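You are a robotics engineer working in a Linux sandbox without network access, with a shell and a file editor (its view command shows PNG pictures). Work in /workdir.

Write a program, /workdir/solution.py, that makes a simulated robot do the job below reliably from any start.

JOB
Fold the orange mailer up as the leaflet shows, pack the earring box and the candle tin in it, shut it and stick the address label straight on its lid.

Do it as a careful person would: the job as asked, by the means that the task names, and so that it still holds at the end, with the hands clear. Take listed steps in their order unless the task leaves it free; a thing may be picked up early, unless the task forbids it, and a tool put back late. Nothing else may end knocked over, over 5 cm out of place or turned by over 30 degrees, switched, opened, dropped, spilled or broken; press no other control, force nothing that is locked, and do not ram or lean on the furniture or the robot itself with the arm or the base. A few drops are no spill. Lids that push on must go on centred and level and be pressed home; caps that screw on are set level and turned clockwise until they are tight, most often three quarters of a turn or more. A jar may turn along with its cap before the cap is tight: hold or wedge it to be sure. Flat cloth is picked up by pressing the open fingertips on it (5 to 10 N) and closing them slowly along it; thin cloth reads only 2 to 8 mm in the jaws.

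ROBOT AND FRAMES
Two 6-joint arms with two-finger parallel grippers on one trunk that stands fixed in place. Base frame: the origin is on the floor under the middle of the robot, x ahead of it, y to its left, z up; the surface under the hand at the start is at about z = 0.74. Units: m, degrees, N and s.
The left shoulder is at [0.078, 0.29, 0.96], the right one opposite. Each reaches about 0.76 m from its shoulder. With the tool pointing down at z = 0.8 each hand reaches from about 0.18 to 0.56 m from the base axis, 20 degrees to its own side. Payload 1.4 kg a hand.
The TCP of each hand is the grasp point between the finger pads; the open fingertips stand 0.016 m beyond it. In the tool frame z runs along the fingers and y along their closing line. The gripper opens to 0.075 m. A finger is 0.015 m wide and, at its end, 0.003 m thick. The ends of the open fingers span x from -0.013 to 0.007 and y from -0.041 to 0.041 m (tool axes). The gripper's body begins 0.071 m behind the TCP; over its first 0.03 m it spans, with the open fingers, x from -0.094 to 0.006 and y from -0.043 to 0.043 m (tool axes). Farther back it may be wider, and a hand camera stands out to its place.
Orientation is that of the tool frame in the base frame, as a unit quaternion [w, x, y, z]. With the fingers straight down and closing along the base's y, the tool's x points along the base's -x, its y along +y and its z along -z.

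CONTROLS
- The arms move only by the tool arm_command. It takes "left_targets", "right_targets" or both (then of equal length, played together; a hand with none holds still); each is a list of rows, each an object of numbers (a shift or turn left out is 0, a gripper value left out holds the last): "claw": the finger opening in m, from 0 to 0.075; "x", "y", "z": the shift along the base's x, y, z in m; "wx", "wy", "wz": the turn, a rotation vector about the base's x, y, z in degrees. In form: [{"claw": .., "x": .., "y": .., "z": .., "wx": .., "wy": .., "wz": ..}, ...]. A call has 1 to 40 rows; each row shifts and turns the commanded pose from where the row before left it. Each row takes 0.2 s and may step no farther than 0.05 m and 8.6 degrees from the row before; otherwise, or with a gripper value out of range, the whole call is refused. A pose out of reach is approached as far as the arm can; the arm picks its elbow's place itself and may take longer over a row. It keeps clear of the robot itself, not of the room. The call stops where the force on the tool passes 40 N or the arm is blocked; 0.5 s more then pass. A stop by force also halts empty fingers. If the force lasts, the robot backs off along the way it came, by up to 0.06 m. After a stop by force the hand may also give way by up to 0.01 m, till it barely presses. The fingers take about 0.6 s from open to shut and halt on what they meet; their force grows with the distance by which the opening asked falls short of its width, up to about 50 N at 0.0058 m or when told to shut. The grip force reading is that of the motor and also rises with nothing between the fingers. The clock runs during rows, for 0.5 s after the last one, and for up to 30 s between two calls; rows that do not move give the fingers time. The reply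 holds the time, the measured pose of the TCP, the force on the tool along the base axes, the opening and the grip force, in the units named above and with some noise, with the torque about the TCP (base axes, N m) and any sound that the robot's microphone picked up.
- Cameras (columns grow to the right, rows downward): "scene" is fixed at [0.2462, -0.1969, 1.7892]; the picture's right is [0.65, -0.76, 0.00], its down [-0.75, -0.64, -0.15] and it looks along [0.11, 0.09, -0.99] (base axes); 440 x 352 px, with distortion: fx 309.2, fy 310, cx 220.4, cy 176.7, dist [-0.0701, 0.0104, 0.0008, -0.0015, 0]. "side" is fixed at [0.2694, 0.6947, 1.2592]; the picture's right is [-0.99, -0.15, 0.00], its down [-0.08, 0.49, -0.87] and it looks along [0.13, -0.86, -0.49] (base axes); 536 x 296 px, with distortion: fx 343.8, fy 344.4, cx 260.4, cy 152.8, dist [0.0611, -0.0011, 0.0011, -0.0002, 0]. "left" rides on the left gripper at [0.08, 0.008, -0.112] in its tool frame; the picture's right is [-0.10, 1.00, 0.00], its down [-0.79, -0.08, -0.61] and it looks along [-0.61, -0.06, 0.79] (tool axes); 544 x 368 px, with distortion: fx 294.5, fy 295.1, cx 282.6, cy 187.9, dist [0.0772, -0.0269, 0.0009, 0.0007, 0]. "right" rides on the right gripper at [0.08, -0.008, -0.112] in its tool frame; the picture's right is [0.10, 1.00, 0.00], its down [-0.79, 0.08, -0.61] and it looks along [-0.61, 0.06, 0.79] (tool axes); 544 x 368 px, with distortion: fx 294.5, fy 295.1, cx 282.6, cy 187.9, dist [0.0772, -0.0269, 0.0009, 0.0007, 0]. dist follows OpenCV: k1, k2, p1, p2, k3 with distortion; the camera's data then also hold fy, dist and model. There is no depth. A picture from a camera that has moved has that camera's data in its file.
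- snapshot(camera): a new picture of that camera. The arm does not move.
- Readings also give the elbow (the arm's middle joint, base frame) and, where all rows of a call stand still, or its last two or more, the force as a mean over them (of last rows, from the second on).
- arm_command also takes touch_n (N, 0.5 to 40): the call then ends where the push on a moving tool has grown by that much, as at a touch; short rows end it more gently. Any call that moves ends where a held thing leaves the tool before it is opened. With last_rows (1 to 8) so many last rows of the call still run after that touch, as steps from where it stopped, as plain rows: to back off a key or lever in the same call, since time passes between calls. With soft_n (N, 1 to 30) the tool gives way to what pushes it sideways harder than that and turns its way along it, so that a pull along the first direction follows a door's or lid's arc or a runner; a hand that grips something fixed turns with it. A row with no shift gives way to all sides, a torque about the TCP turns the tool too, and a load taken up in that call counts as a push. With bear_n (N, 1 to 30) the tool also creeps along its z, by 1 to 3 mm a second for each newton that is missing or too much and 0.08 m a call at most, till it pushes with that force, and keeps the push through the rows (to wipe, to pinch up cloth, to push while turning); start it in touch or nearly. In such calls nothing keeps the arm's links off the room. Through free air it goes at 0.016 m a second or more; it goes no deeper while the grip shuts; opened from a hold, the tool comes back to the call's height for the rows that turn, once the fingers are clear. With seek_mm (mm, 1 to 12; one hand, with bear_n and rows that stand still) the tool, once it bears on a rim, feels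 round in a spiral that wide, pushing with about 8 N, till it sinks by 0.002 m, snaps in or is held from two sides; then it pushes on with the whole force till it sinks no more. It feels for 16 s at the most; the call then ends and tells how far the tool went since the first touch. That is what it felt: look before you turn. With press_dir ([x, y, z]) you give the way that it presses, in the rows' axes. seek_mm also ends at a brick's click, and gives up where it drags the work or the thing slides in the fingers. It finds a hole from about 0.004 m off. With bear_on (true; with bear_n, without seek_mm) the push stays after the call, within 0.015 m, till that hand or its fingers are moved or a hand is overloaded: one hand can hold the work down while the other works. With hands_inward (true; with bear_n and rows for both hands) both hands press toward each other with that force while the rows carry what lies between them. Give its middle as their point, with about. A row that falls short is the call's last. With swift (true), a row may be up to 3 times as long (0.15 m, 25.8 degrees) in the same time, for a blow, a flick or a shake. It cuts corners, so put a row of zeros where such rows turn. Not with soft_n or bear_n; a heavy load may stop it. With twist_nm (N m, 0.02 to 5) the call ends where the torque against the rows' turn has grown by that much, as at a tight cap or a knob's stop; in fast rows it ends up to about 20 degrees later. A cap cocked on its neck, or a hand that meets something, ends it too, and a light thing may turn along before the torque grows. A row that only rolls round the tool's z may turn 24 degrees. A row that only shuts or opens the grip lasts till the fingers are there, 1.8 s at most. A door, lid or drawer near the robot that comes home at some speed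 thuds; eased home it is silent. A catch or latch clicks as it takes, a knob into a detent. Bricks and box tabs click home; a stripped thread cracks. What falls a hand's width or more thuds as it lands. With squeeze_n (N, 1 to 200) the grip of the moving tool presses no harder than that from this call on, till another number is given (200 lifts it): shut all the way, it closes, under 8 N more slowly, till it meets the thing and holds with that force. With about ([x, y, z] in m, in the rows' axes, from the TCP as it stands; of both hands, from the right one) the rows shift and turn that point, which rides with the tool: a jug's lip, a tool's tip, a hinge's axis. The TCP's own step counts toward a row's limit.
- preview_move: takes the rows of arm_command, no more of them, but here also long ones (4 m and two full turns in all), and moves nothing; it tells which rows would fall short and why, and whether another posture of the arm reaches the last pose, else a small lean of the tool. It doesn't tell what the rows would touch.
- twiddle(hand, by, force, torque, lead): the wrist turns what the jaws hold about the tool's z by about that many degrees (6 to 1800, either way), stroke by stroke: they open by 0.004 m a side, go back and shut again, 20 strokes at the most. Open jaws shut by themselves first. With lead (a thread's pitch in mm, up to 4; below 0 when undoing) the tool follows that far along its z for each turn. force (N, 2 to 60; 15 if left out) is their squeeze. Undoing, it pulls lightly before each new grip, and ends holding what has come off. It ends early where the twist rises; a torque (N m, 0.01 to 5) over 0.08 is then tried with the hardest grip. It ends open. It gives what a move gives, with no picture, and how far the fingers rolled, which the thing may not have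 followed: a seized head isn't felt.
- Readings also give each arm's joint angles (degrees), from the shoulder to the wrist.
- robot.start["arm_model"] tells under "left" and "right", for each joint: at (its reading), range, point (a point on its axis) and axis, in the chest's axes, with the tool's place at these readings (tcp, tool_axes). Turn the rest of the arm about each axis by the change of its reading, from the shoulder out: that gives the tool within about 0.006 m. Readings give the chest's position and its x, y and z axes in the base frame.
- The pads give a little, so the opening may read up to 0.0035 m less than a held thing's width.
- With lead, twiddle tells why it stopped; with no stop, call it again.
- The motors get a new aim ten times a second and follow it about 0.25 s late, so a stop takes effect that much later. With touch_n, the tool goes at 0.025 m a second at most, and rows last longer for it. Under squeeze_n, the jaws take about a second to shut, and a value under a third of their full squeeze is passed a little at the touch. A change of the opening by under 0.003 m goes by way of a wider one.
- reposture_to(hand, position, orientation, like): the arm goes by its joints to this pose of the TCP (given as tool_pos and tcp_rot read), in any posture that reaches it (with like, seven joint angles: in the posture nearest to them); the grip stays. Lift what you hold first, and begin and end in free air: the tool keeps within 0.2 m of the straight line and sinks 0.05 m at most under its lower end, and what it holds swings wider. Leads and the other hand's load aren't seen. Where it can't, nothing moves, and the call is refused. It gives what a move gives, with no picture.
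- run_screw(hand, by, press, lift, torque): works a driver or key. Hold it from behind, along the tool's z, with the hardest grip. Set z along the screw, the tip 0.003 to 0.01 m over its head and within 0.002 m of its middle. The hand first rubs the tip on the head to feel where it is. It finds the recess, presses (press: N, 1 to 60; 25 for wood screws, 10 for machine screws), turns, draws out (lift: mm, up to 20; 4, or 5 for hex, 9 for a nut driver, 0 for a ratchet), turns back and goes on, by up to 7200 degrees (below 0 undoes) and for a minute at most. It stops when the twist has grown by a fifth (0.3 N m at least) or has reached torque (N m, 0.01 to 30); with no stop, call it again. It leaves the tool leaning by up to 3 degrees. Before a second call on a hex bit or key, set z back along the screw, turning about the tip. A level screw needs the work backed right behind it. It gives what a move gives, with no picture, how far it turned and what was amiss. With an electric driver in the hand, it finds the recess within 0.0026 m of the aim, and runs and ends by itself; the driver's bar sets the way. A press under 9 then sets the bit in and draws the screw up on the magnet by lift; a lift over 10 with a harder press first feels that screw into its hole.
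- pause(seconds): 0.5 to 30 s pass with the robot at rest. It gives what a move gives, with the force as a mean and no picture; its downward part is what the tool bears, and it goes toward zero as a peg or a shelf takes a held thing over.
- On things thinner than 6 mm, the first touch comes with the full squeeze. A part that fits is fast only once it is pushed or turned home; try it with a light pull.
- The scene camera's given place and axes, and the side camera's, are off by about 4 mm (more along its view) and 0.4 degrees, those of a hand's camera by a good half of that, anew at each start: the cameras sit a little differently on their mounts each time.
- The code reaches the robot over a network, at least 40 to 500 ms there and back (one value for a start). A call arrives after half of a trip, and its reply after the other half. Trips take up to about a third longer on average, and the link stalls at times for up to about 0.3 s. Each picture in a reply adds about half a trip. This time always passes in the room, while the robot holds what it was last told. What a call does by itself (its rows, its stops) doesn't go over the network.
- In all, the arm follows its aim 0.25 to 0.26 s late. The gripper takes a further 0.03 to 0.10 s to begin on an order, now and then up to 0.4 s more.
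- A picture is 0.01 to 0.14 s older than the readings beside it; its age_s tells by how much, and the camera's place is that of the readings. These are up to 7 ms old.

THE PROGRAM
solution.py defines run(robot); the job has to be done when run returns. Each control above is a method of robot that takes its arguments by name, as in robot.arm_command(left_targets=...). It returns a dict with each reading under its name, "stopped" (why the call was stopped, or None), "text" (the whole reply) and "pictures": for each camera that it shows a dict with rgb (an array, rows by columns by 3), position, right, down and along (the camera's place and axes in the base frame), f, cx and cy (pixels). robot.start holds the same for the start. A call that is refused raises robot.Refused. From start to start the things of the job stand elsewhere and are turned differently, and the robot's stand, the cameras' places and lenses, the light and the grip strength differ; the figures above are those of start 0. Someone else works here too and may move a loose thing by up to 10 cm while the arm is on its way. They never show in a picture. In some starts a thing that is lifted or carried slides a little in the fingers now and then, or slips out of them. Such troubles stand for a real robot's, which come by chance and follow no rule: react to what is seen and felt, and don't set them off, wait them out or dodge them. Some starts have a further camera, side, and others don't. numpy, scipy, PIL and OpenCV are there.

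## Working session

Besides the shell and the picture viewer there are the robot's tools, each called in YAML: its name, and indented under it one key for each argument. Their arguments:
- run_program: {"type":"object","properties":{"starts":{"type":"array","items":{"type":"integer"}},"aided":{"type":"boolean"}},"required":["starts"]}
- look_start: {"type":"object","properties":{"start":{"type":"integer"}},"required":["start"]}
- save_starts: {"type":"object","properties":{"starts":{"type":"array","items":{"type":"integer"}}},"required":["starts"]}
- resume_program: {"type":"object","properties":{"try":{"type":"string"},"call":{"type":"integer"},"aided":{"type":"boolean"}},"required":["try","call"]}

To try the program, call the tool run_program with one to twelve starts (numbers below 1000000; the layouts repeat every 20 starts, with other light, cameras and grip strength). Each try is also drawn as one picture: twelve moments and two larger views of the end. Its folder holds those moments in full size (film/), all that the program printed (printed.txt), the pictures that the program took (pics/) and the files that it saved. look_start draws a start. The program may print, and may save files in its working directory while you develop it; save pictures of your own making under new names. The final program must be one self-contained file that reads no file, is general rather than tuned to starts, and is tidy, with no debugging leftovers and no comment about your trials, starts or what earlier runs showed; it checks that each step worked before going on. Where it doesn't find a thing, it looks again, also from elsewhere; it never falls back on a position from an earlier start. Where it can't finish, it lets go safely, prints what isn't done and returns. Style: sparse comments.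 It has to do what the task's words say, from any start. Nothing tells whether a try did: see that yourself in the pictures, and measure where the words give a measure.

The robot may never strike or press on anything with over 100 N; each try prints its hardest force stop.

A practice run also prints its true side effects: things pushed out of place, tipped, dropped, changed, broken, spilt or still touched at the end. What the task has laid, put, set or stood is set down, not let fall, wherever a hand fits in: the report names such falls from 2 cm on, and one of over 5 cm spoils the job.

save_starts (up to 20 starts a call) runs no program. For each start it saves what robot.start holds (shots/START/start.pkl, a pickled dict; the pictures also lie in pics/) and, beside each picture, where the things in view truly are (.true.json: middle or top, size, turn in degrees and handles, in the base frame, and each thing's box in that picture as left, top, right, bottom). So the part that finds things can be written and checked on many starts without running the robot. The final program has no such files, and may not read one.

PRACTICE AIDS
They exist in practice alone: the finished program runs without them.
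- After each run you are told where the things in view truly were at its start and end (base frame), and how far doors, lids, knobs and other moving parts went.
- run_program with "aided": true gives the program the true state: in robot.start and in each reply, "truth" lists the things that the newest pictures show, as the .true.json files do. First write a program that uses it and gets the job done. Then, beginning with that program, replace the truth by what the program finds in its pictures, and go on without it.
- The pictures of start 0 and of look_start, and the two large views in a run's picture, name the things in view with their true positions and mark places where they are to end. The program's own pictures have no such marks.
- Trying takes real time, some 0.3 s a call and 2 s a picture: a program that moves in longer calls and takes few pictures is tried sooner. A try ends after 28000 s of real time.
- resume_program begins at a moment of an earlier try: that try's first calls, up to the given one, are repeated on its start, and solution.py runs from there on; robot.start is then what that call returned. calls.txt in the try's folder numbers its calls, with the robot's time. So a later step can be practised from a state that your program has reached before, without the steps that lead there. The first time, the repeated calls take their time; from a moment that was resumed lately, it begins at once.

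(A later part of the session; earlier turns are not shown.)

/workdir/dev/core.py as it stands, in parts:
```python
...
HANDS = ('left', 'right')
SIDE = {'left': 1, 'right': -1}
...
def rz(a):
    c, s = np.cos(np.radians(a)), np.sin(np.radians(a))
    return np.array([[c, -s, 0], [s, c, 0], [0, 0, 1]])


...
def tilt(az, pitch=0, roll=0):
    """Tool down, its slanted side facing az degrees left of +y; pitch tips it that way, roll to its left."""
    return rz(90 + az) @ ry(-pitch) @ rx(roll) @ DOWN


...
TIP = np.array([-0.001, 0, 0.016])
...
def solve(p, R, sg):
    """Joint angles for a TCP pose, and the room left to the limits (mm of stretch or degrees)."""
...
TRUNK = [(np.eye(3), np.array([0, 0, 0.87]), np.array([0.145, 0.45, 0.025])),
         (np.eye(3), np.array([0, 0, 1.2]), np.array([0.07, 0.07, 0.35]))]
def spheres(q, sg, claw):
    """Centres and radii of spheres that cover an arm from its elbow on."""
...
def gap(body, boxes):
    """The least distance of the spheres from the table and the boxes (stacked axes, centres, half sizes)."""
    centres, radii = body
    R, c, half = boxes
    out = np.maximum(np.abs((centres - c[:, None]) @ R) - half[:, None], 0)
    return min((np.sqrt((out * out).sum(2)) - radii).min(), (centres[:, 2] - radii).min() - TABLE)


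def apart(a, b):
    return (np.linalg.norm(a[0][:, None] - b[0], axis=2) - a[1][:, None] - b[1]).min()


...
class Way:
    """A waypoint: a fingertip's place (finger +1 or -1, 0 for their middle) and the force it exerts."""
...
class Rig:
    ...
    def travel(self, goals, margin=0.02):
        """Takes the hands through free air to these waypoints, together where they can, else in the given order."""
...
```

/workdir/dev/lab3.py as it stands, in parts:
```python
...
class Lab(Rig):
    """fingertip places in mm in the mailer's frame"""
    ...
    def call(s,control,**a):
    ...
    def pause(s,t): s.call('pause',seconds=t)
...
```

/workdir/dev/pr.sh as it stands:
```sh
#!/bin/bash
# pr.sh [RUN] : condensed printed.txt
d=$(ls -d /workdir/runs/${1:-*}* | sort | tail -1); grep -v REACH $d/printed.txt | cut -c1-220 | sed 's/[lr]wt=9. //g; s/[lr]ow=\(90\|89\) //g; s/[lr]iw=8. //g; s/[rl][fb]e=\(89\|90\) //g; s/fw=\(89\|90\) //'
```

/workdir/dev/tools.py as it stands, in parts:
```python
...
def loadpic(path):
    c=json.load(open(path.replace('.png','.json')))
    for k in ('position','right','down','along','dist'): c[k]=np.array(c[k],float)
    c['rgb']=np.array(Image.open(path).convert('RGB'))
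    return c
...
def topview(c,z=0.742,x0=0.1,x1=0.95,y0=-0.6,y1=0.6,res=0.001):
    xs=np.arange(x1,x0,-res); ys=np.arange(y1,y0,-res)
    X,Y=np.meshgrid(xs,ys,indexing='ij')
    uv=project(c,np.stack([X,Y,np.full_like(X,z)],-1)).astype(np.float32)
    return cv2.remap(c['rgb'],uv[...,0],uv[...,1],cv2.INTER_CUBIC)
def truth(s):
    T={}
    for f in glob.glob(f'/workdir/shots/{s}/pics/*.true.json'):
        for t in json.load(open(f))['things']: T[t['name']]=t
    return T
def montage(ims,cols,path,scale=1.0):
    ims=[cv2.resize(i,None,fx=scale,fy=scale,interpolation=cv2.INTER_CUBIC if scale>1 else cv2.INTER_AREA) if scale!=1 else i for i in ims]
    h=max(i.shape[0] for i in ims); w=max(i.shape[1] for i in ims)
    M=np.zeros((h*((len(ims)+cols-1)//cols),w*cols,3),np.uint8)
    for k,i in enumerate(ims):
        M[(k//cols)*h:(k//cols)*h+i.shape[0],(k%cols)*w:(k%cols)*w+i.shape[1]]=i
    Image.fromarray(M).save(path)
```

View /workdir/v/a.png

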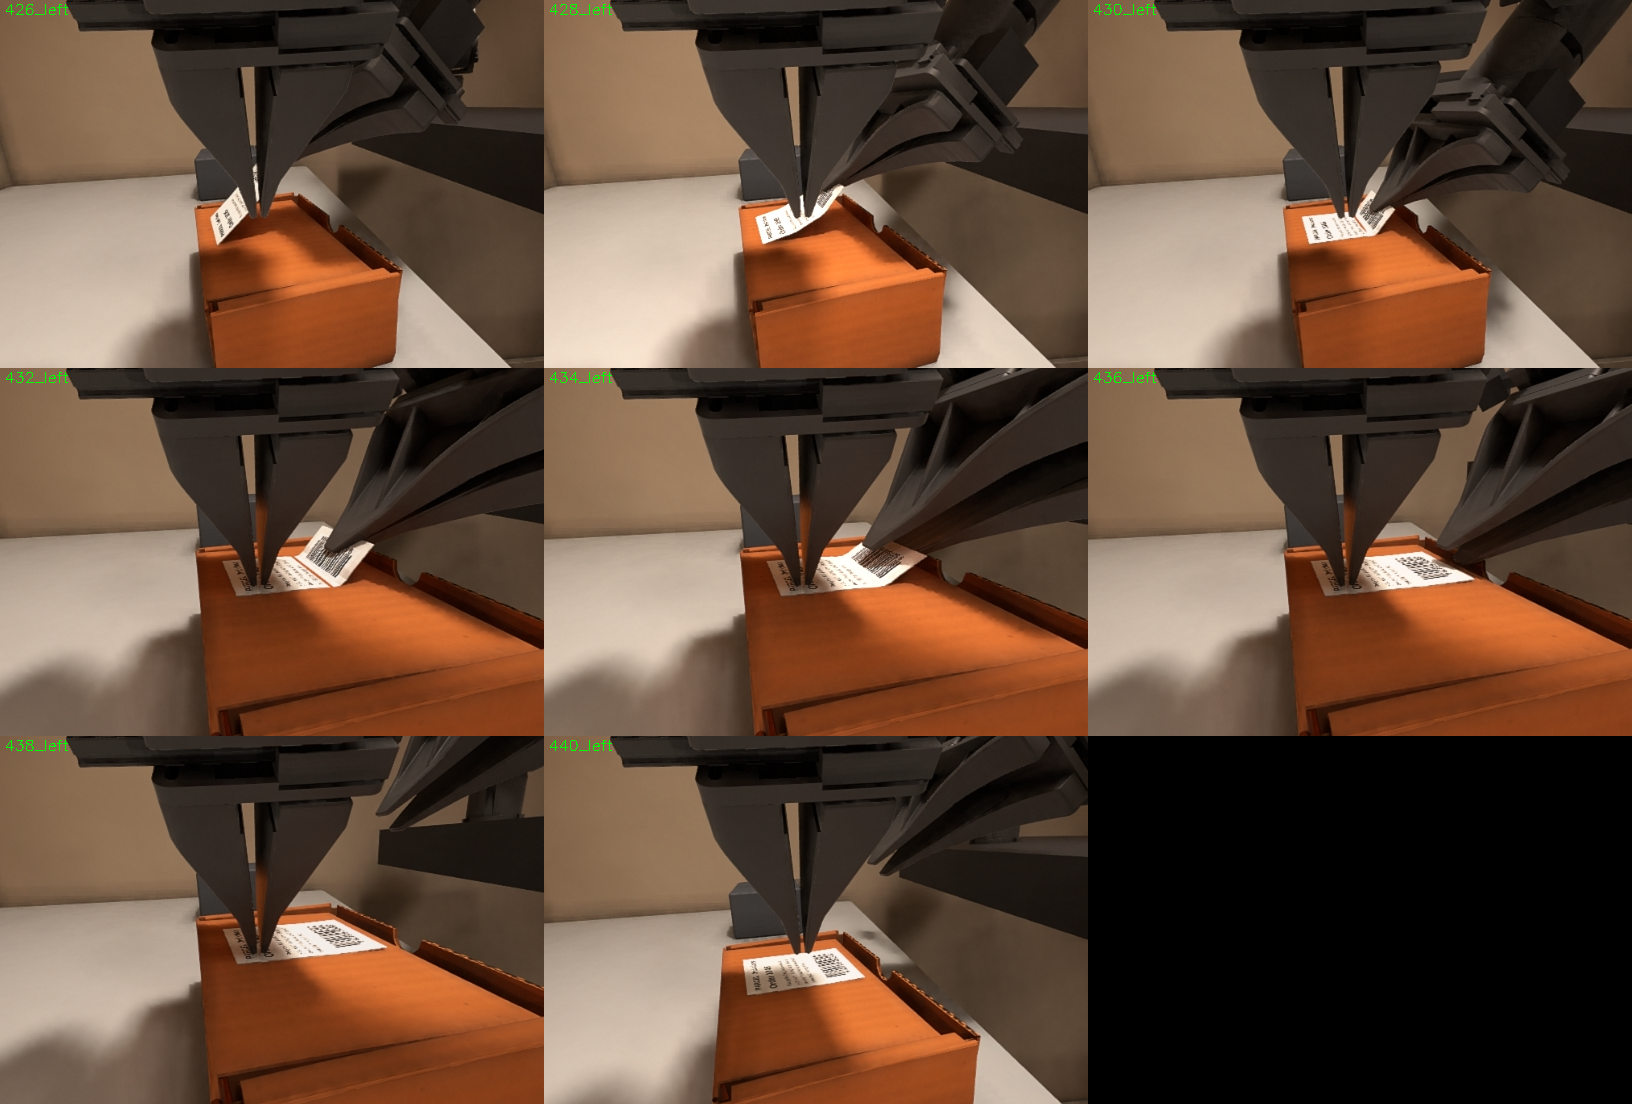

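```bash
cd /workdir
for r in 027 028 029 030; do echo "== $r"; cat runs/${r}_start17/solution.py; done; echo == 040; cat runs/040_start17/solution.py
```

```text
== 027
import sys; sys.path.insert(0,'/workdir/dev')
from lab3 import *
def run(robot):
    L=Lab(robot,'021',10)
    try:
        a=L.arms['right']; X=30; T=lambda r: tilt(-90,0,r); B=T(6); C=T(29)
        L.mv(left=[(N,N,N,N,(0,-4,-27),60)])
        def arc(an,r,R,along,F,v,o=48):
            y,z=polar(r,an); f=polar(along,-an)+polar(F*min(1,an/15),90-an)
            return ((X,51.5-y,z-3*(an<12)),R,o,-1,(0,*f),v)
        L.mv(right=[((X,-125,8),B,72,-1,N,150),((X,-120,8),)],hold=2)
        L.mv(right=[((X,-120,-3),N,N,N,N,30),(N,N,N,N,(0,0,-3)),((X,-108,-3),N,N,N,(0,0,-3),40),(N,N,N,N,(0,4,-3),60)],tag='edge')
        L.mv(right=[arc(0.5,159,B,5,2.5,40,72)]+[arc(k,159,T(6-k/6),12,2.5,60,72) for k in (2,5,10,15,20,30,40,48)],tag=48)
        if L.ang('back wall')<20: return
        L.mv(right=[arc(46,159,B,0,0,150),arc(35,185,B,0,0,150),arc(12,185,C,0,0,150)],tag='rest')
        L.mv(right=[arc(15,142,C,0,0,100)]+[arc(k,140,C,np.interp(k,(25,60),(2,0)),2.7,100) for k in range(25,96,10)],tag=95)
        for top in (100,110,120):
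            L.mv(right=[arc(k,140,C,0,2.7,100) for k in range(top-10,top+1,10)],tag=top)
            L.mv(right=[arc(k,140,C,0,0,120) for k in range(top-10,top-45,-10)],tag='rest')
        L.see('right','side','left')
        L.mv(left=[((-20,98,3),N,N,N,N,100),((-20,140,60),N,N,N,N,150),((-20,230,130),tilt(-90,0,-10))],tag='off')
        L.see('right','side','left')
    finally: L.save()
== 028
import sys; sys.path.insert(0,'/workdir/dev')
from lab3 import *
def run(robot):
    L=Lab(robot,'027',14)
    try:
        a=L.arms['right']; X=30; T=lambda r: tilt(-90,0,r); B=T(6); C=T(33)
        def arc(an,r,R,along,F,v,o=48):
            y,z=polar(r,an); f=polar(along,-an)+polar(F*min(1,an/15),90-an)
            return ((X,51.5-y,z),R,o,-1,(0,*f),v)
        L.mv(right=[((X,-70,110),B,60,-1,N,200),((X,-130,60),C),((X,-125,5),C,N,N,N,100),((X,-86,7),C,N,N,(0,4,1),60)],tag='under')
        L.mv(right=[arc(k,139,C,np.interp(k,(15,60),(3,0)),2.7,100) for k in range(15,96,10)],tag=95)
        for top in (100,110,120):
            L.mv(right=[arc(k,139,C,0,2.7,100) for k in range(top-10,top+1,10)],tag=top)
            L.mv(right=[arc(k,139,C,0,0,120) for k in range(top-10,top-45,-10)],tag='rest')
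        L.see('right','side','left')
        L.mv(left=[((-20,98,3),N,N,N,N,100),((-20,140,60),N,N,N,N,150),((-20,230,130),tilt(-90,0,-10))],tag='off')
        L.see('right','side','left')
    finally: L.save()
== 029
import sys; sys.path.insert(0,'/workdir/dev')
from lab3 import *
def run(robot):
    L=Lab(robot,'028',26)
    try:
        a=L.arms['right']; X=20; T=lambda r: tilt(-90,0,r); C=T(40)
        L.mv(right=[((30,-40,120),N,N,N,N,100)]); L.see('side','right','left')
        def frame():
            m=L.truth['orange mailer back wall']['centre']; yaw=L.truth['orange mailer']['yaw']
            c=np.array(m[:2])-(rz(yaw)@[0,0.0804,0])[:2]; L.setup(*c,yaw)
        frame()
        def arc(an,F,v,r=135):
            y,z=polar(r,an); f=polar(F,90-an)
            return ((X,51.5-y,z+2),C,2,0,(0,*f),v)
        L.mv(left=[((0,245,20),T(-25),2,0,N,150),((0,245,3),N,N,N,N,30),(N,N,N,N,(0,0,-15),60)],right=[arc(45,0,150)])
        for top,wait in ((119,0),(119,15),(135,0),(150,0),(165,0),(178,0),(178,15)):
            L.mv(right=[arc(k,2,150) for k in np.linspace(60,top-8,6)]+[arc(top,2.5,80)],tag=top)
            if wait: L.pause(wait); print(L.state())
            L.mv(right=[arc(k,0,200) for k in np.linspace(top-10,45,6)],tag='rest')
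        L.pause(20); L.see('side')
    finally: L.save()
== 030
import sys; sys.path.insert(0,'/workdir/dev')
from lab3 import *
def run(robot):
    L=Lab(robot,'029',40)
    try:
        X=32; T=lambda r: tilt(-90,0,r); G=T(90)
        backframe(L); a0=L.ang('back wall'); f0=L.ang('front wall')
        def g(a,f,d=14,o=2,F=(0,0),v=100,G=G,X=X):
            p,R=on('front',{'front':f},tipped(a),(X,-51.5-d,1.5),G)
            return (p,R,o,0,(0,*F),v)
        L.mv(left=[((0,245,3),N,N,N,N,100),((0,260,60),N,N,N,N,150),((-20,300,160),T(0))],right=[((X,-50,170),T(20),40,0,N,150),g(a0,f0,80,40,v=150),g(a0,f0,14,40,v=80)],settle='right',tag='over')
        L.mv(right=[g(a0,f0)],hold=3,tag='pinch')
        for a,b in ((55,62),(35,68),(15,88),(0,108),(0,122)):
            F=polar(3.6,-90-a)+polar(4*(a>20),-a)+[0,-3*(a==0)]
            L.mv(right=[g(a,b-a,F=F,v=70)],tag=(a,b-a))
        L.see('side','right','left'); L.pause(6)
        L.mv(right=[g(0,70,F=(0,-1))],tag='back')
        L.mv(right=[g(0,70,o=50)],hold=3,tag='open')
        L.mv(right=[g(0,70,100,o=50)],tag='up')
        L.see('side','right','left')
    finally: L.save()
== 040
import sys; sys.path.insert(0,'/workdir/dev')
from stages import *
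def run(robot):
    L=Lab(robot,'029',39); s=1
    try:
        X=20; T=lambda r: tilt(-90,0,r); C=T(40); G=rz(-18)@T(90)
        def arc(an,F,v,r=135):
            y,z=polar(r,an); return ((X,51.5-y,z+2),C,2,0,(0,*polar(F,90-an)),v)
        L.pause(30); print(L.state())
        L.mv(right=[arc(k,0,200) for k in np.linspace(140,55,6)],tag='rest'); L.see('side','right')
        backframe(L); a0=L.ang('back wall'); f0=L.ang('front wall')
        if L.dry(): a0=85
        def g(a,f,d=14,o=0,F=(0,0),v=100,X=32):
            p,R=on('front',{'front':f},tipped(a),(X,-51.5-d,1.5),G)
            return (p,R,o,0,(0,*F),v)
        L.mv(left=[((0,245,3),N,N,N,N,100),((0,260,60),N,N,N,N,150),((-20,300,160),T(0))],right=[((32,-40,150),tilt(-90,15,20),40,0,N,150),g(a0,f0,68,40,v=150),g(a0,f0,14,40,v=80)],settle='right',tag='over')
        L.mv(right=[g(a0,f0)],hold=3,tag='pinch')
        for a,b in ((70,72),(55,62),(35,68),(15,88),(0,106)):
            F=polar(3.6*(a<60),-90-a)+polar(4*(20<a<60),-a)+[0,-3*(a==0)]
            L.mv(right=[g(a,b-a,F=F,v=70)],tag=(a,b-a))
        L.pause(4)
        L.mv(right=[g(0,70,F=(0,-1))],tag='back'); L.mv(right=[g(0,70,o=50)],hold=3); L.mv(right=[g(0,70,100,o=50)],tag='up')
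        L.track('side','right')
        if L.dry(): L.assume={'back':80,'front':64}; L.known['orange mailer front wall']['now']=64; L.setup(0.385,-0.017,-24)
        L.go(right=((90,-300,150),tilt(-20,15),2,0))
        H0=tilt(-90,10,0); pinch_front(L,s,H0); slide(L,s,0.385,0.034,-90,H0)
        both(L,s,other=[((-50,-54,17),N,24)],hold=3); both(L,s,other=[((-50,-54,16),H)]); both(L,s,other=[((-50,-52.5,16),N,0)],hold=3); press(L,s); L.track('side','left','right')
        ears(L,s); lid_up(L,s); L.track('side','right'); roll(L,s)
        L.see('side','right'); L.pause(2)
        both(L,s,work=[((80,-5,22),N,30)],hold=2,tag='open')
        both(L,s,work=[((80,-25,85),N,N,N,N,100)],tag='up'); L.see('side','right')
    finally: L.save()
```

```bash
cd /workdir; for r in 027 029 030; do echo "== $r"; dev/pr.sh $r | cut -c1-150 | tail -26; done; echo == 015; cat runs/015_start17/solution.py; dev/pr.sh 015 | cut -c1-150 | head -12
```

```text
== 027
13 edge r cmd [  30 -108   -3] at [  30.4 -109.9   -3.5] F [ 1 -3  1] op 72.0 | [0 0 2] y+0 t0 
14 48 r cmd [ 30 -55 118] at [ 39.1 -12.6 106.4] F [-1 -3  0] op 71.9 | [0 0 8] y+0 t7 bw=6
== 029
   30 SEE | [ 1 47 45] y+3 t57 bw=56 fw=1
32 119 r cmd [ 20 117 120] at [ 21.7 117.4 121.2] F [-2 -5 -1] op 2.6 | [ 0 77 52] y+0 t120 bw=115 fw=1 li=6
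33 rest r cmd [ 20 -44  97] at [ 21.8 -43.5  98. ] F [ 2  2 -1] op 2.6 | [ 0 24 46] y+0 t58 bw=58 fw=1
34 119 r cmd [ 20 117 120] at [ 21.4 116.5 121.1] F [-1 -4  1] op 2.6 | [-1 77 51] y+0 t120 bw=115 fw=1 li=5
| [ 0 77 52] y+0 t120 bw=115 fw=1 li=5
36 rest r cmd [ 20 -44  97] at [ 22.8 -44.9  96.7] F [ 1  2 -1] op 2.6 | [-1 28 48] y+0 t63 bw=63 fw=1
37 135 r cmd [ 20 147  97] at [ 20.8 148.8  97.6] F [-3 -5  1] op 2.6 | [ 0 88 42] y+0 t136 bw=132 fw=1 li=5
38 rest r cmd [ 20 -44  97] at [ 21.  -44.7 100.3] F [2 2 0] op 2.6 | [ 0 31 50] y+0 t68 bw=67 fw=1
39 150 r cmd [ 20 168  69] at [ 20.4 172.6  76.8] F [-4 -6  3] op 2.7 | [ 0 98 40] y+0 t152 bw=138 fw=4 li=14 rbe=-3
40 rest r cmd [ 20 -44  97] at [ 22.1 -45.1  99.6] F [ 2  1 -1] op 2.7 | [ 0 36 51] y+0 t73 bw=73 fw=2
41 165 r cmd [ 20 182  37] at [ 21.7 190.9  52.2] F [ 0 -1  2] op 2.6 | [  0 111  40] y+0 t171 bw=139 fw=4 li=32 rbe=-5
42 rest r cmd [ 20 -44  97] at [ 20.6 -45.1  98.9] F [0 2 0] op 3.0 | [ 0 51 64] y+0 t89 bw=78 fw=2 li=11
43 178 r cmd [ 20 186   7] at [ 20.8 195.8  17.9] F [-1 -2  4] op 2.7 | [  0 127  36] y+0 t164 bw=139 li=58 rbe=-5
44 rest r cmd [ 20 -44  97] at [ 21.8 -45.  101. ] F [1 1 0] op 2.7 | [ 0 73 74] y+0 t108 bw=84 fw=1 li=24 rbe=-1
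45 178 r cmd [ 20 186   7] at [ 21.6 192.6  19. ] F [-2 -5  5] op 2.9 | [  0 130  36] y+0 t162 bw=137 fw=-2 li=61 rbe=-3
| [  0 130  36] y+0 t162 bw=137 fw=-2 li=61 rbe=-4
47 rest r cmd [ 20 -44  97] at [ 20.4 -45.1  96. ] F [2 2 0] op 2.8 | [ 0 86 78] y+0 t120 bw=87 li=33 rbe=-1
   49 SEE | [ 0 86 78] y+0 t120 bw=87 li=33 rbe=-1
== 030
42 over l cmd [-20 300 160] at [-18.6 303.7 156. ] F [1 1 0] op 2.0 
42 over r cmd [ 32  17 113] at [ 32.   16.7 112.8] F [ 0 -1  1] op 40.0 | [ 0 36 51] y+0 t73 bw=72 fw=2
43 pinch r cmd [ 32  17 113] at [ 31.7  17.  112.3] F [ 0 -1  1] op 2.9 | [-1 37 51] y+0 t73 bw=73 fw=1
44 (55, 7) r cmd [ 32 -14  98] at [ 32.5 -22.6  92.3] F [2 2 5] op 3.6 | [ 0 20 42] y+0 t52 bw=64 fw=9
45 (35, 33) r cmd [ 32 -38  74] at [ 31.8 -35.4  73.2] F [ 0 -1  4] op 3.4 | [-1 16 33] y+0 t37 bw=64 fw=26
46 (15, 73) r cmd [ 32 -48  42] at [ 29.3 -50.7  37.6] F [-1 -2  3] op 3.5 | [-1  4 14] y+0 t14 bw=64 fw=71
47 (0, 108) r cmd [ 32 -47  15] at [ 28.4 -48.4  12.9] F [-3 -5  6] op 2.9 | [0 3 1] y+0 t0 bw=64 fw=105
  ! 48 None ['right hand out of reach, approached as far as the arm can: row 4 (row 4: joint 4 at its end (1 is at the shoulder); short by 0.002 m and
48 (0, 122) r cmd [ 32 -44  13] at [ 35.6 -36.    7.5] F [-4 -7  8] op 2.8 | [ 7 16  1] y-1 t0 bw=62 fw=114
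   51 SEE | [ 7 16  1] y-1 t0 bw=62 fw=114
53 back r cmd [ 32 -56  15] at [ 34.7 -50.2   4.7] F [1 2 1] op 2.8 | [2 8 2] y+0 t0 bw=62 fw=69
54 open r cmd [ 32 -56  15] at [ 32.  -50.5   5.4] F [1 2 1] op 49.5 | [2 7 1] y+0 t0 bw=62 fw=66
55 up r cmd [ 32 -86  95] at [ 25.1 -92.5  77.6] F [1 2 0] op 49.7 | [2 7 1] y+0 t0 bw=62 fw=66
   58 SEE | [2 7 1] y+0 t0 bw=62 fw=66
== 015
import sys; sys.path.insert(0,'/workdir/dev')
from lab3 import *
def run(robot):
    L=Lab(robot); L.setup(0.376,-0.01,-97,OFF17)
    def pin(h,m,t,z,F=0,v=0.15):
        c=np.array([0.376,-0.01])*(1-t)+np.array([0.385,-0.06])*t
        p=np.r_[c,TABLE+z]+rz(-97*(1-t))@np.r_[m,0]/1000
        d=p[:2]-[0.06,SIDE[h]*0.3]
        return Way(p,tilt(np.degrees(np.arctan2(d[1],d[0]))-90,np.clip((np.hypot(*d)-0.36)*170,10,40)),0.002,0,(0,0,-F),v)
    P={'left':(-60,150),'right':(85,-80)}
    try:
        L.move({h:[pin(h,P[h],0,0.1),pin(h,P[h],0,0.015)] for h in HANDS}); L.settle(*HANDS)
        L.move({h:[pin(h,P[h],0,0.003,0,0.03),pin(h,P[h],0,0.003,7,0.03)]+[pin(h,P[h],t,0.003,7,0.08) for t in np.linspace(0.1,1,10)] for h in HANDS})
        for h in HANDS: print(h,L.arms[h].force,(L.arms[h].tip()-pin(h,P[h],1,0.003).tip)*1000)
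        L.move({h:[pin(h,P[h],1,0.003,0,0.05),pin(h,P[h],1,0.06)] for h in HANDS})
        L.setup(0.385,-0.06,0); L.track('side')
        A=tilt(-120,20,-20)
        for roll,F,v in ((0,8,60),(-5,8,60),(0,14,60),(5,14,150),(-5,14,150)):
            B=tilt(-90,0,-roll)
            L.mv(left=[((-20,40,40),A,2,0,N,150),((-20,40,15),)],right=[((35,-122,40),B,40,-1,N,150),((35,-122,12),)],settle='right')
            L.mv(left=[((-20,40,3),N,N,N,N,30),(N,N,N,N,(0,0,-18))],right=[((35,-122,0),N,N,N,N,30),(N,N,N,N,(0,0,-2))])
            L.mv(right=[((35,-108,0),N,N,N,(0,0,-2)),(N,N,N,N,(0,F,-1))],hold=1,tag='push')
            L.mv(right=[((35,-106,15),N,N,N,(0,F,0),v),((35,-92,35),N,N,N,(0,3,0),v)],hold=1,tag='lift')
            T=L.see('right')
            if T.get('orange mailer front wall',{}).get('now',0)>8: break
            L.mv(left=[((-20,40,20),)],right=[((35,-122,40),)]); L.track('side')
    finally: L.save()
left [3.  0.8 3.7] [22.34397961  5.22765211  0.70556548]
right [-4.  -1.9  8.6] [-43.80788375 -13.08187276  -5.0661044 ]
   7 SEE [-18.  16.   2.] yaw -27 tilt 0 
11  l cmd [-20  40  15] at [-17.5  41.5  13.3] F [0 0 1] op 2.0
11  r cmd [  35 -122   12] at [  35.8 -122.6   12.4] F [-1 -1  1] op 40.0
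12  l cmd [-20  40   3] at [-19.8  43.1   5.1] F [-2  1 21] op 1.6
12  r cmd [  35 -122    0] at [  34.9 -124.    -1.4] F [1 1 6] op 40.0
13 push r cmd [  35 -108    0] at [ 46.9 -68.8   3. ] F [ 0  0 -1] op 40.0
14 lift r cmd [ 35 -92  35] at [ 41.1 -75.5  37.6] F [ 1  0 -1] op 40.0
   15 SEE [0. 0. 2.] yaw +0 tilt 0 
16  l cmd [-20  40  20] at [-18.9  43.   16.3] F [-1  1 -1] op 2.1
16  r cmd [  35 -122   40] at [  37.1 -120.6   38.6] F [ 1  2 -1] op 40.0
```

```bash
cd /workdir/dev; cat > t12.py <<'E'
from tools import *
ims=[]
for s in range(20):
    c=loadpic(f'/workdir/shots/{s}/pics/000_scene.png'); im=topview(c,0.742,0.1,0.95,-0.6,0.7,0.003).copy()
    for x in np.arange(0.2,0.91,0.1): cv2.line(im,(0,int((0.95-x)/0.003)),(6,int((0.95-x)/0.003)),(0,255,0))
    for y in np.arange(-0.5,0.61,0.1): cv2.line(im,(int((0.7-y)/0.003),283),(int((0.7-y)/0.003),276 if abs(y)>.01 else 268),(0,255,0))
    cv2.putText(im,str(s),(8,16),0,0.6,(0,255,0),2); ims.append(im)
montage(ims,4,'/workdir/v/a.png')
E
python t12.py
```

```text
(no output)
```

View /workdir/v/a.png

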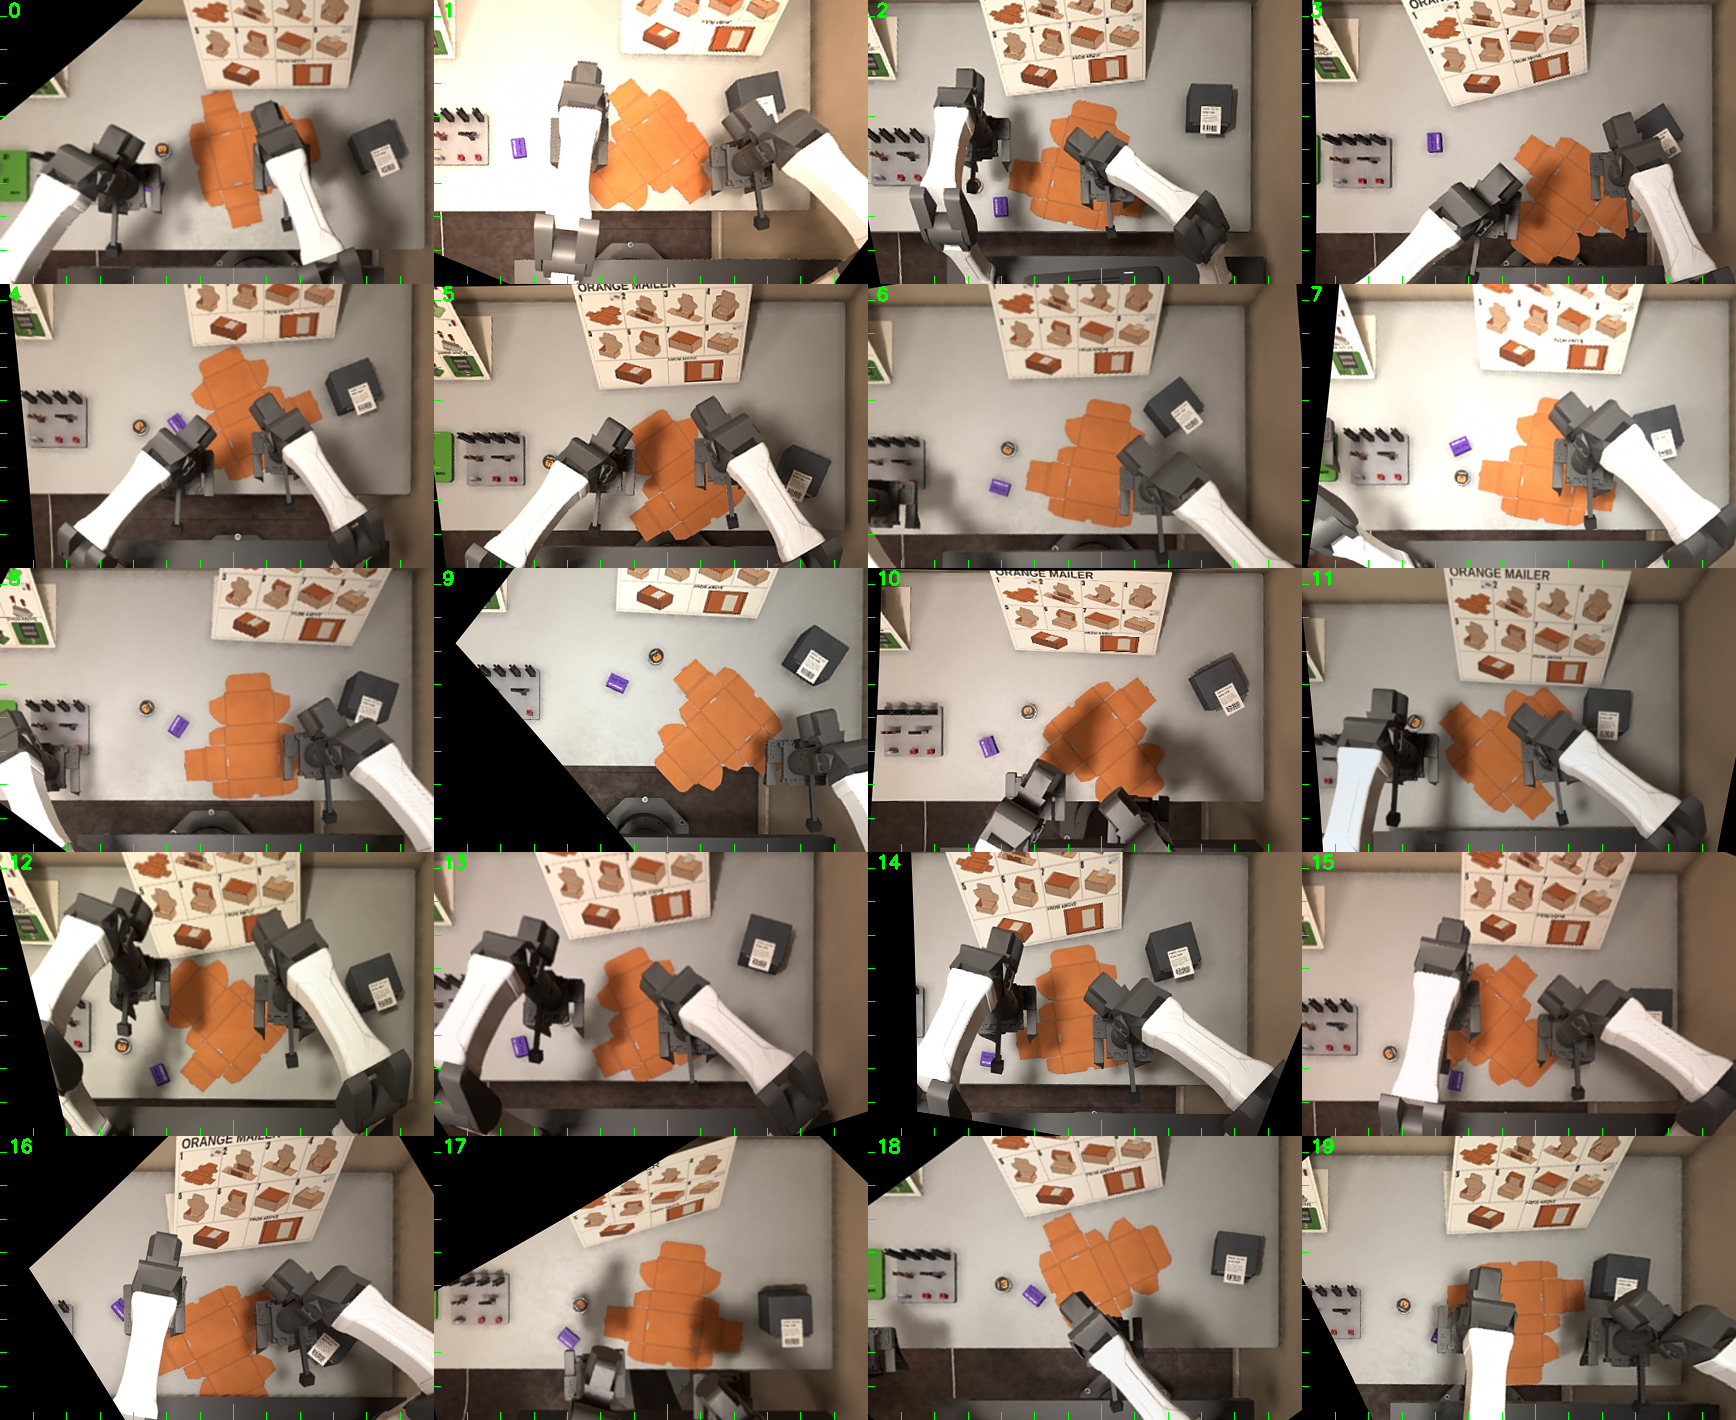

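```bash
cd /workdir
cat > solution.py <<'E'
import sys; sys.path.insert(0,'/workdir/dev')
from lab3 import *
def run(robot):
    L=Lab(robot); T={t['name']:t for t in robot.start['truth']}
    from tools import truth
    import os,re
    s=int(re.search(r'start(\d+)',os.getcwd()).group(1))%20; T=truth(s)
    c=np.array(T['orange mailer']['centre'])+rz(T['orange mailer']['yaw'])@[0,0.04,0]; lab=np.array(T['address label']['centre']); I=np.eye(3)
    B=TRUNK+[(I,np.array([0.85,0,0.9]),np.array([0.2,0.8,0.2])),(I,np.array([0.4,lab[1]-0.25,1]),np.array([0.8,0.1,0.6])),(I,np.array([0.5,0,0.77]),np.array([0.3,0.8,0.05]))]
    L.obstacles=lambda:B; BX=[np.array(v) for v in zip(*B)]; out=[]
    def snap(cam):
        r=L.call('snapshot',camera=cam); p=r['pictures'][cam]
        out.append(dict(cam=cam,pic=p,q={h:a.q.copy() for h,a in L.arms.items()},op={h:a.opening for h,a in L.arms.items()},drag={h:a.drag.copy() for h,a in L.arms.items()},truth=r['truth']))
    park={h:Way((0.27,SIDE[h]*0.29,0.98),tilt(0,0),0.075) for h in HANDS}
    try:
        L.travel(park); L.pause(0.5); snap('scene'); snap('left'); snap('right')
        rng=np.random.default_rng(s)
        for h in HANDS:
            sg=SIDE[h]; C=[]
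            for _ in range(3000):
                R=tilt(rng.uniform(-130,130),rng.uniform(-35,35),rng.uniform(-45,45)); al=R@[-0.6092,-sg*0.06,0.7907]
                if al[2]>-0.55: continue
                p=c+np.r_[rng.uniform(-.06,.06,2),0]-al*rng.uniform(0.24,0.4)-R@[0.0795,sg*0.0078,-0.1117]; q,room=solve(p,R,sg)
                o=L.arms['left' if sg<0 else 'right']
                if room>8 and gap(spheres(q,sg,0.075),BX)>0.02 and apart(spheres(q,sg,0.075),spheres(o.q,o.sg,0.075))>0.05: C.append((q,p,R))
            Q=np.array([x[0] for x in C]); pick=[int(np.argmin(np.linalg.norm(Q-Q.mean(0),axis=1)))]
            while len(pick)<9: pick.append(int(np.argmax(np.min([np.linalg.norm(Q-Q[k],axis=1) for k in pick],0))))
            for k in sorted(pick,key=lambda k:Q[k][5]):
                q,p,R=C[k]
                try: L.travel({h:Way(p+R@TIP,R,0.075)})
                except Trouble as e: print(e); continue
                L.pause(0.5); snap(h)
            L.travel({h:park[h]})
    finally: pickle.dump(out,open('views.pkl','wb'))
E
```

```text
(no output)
```

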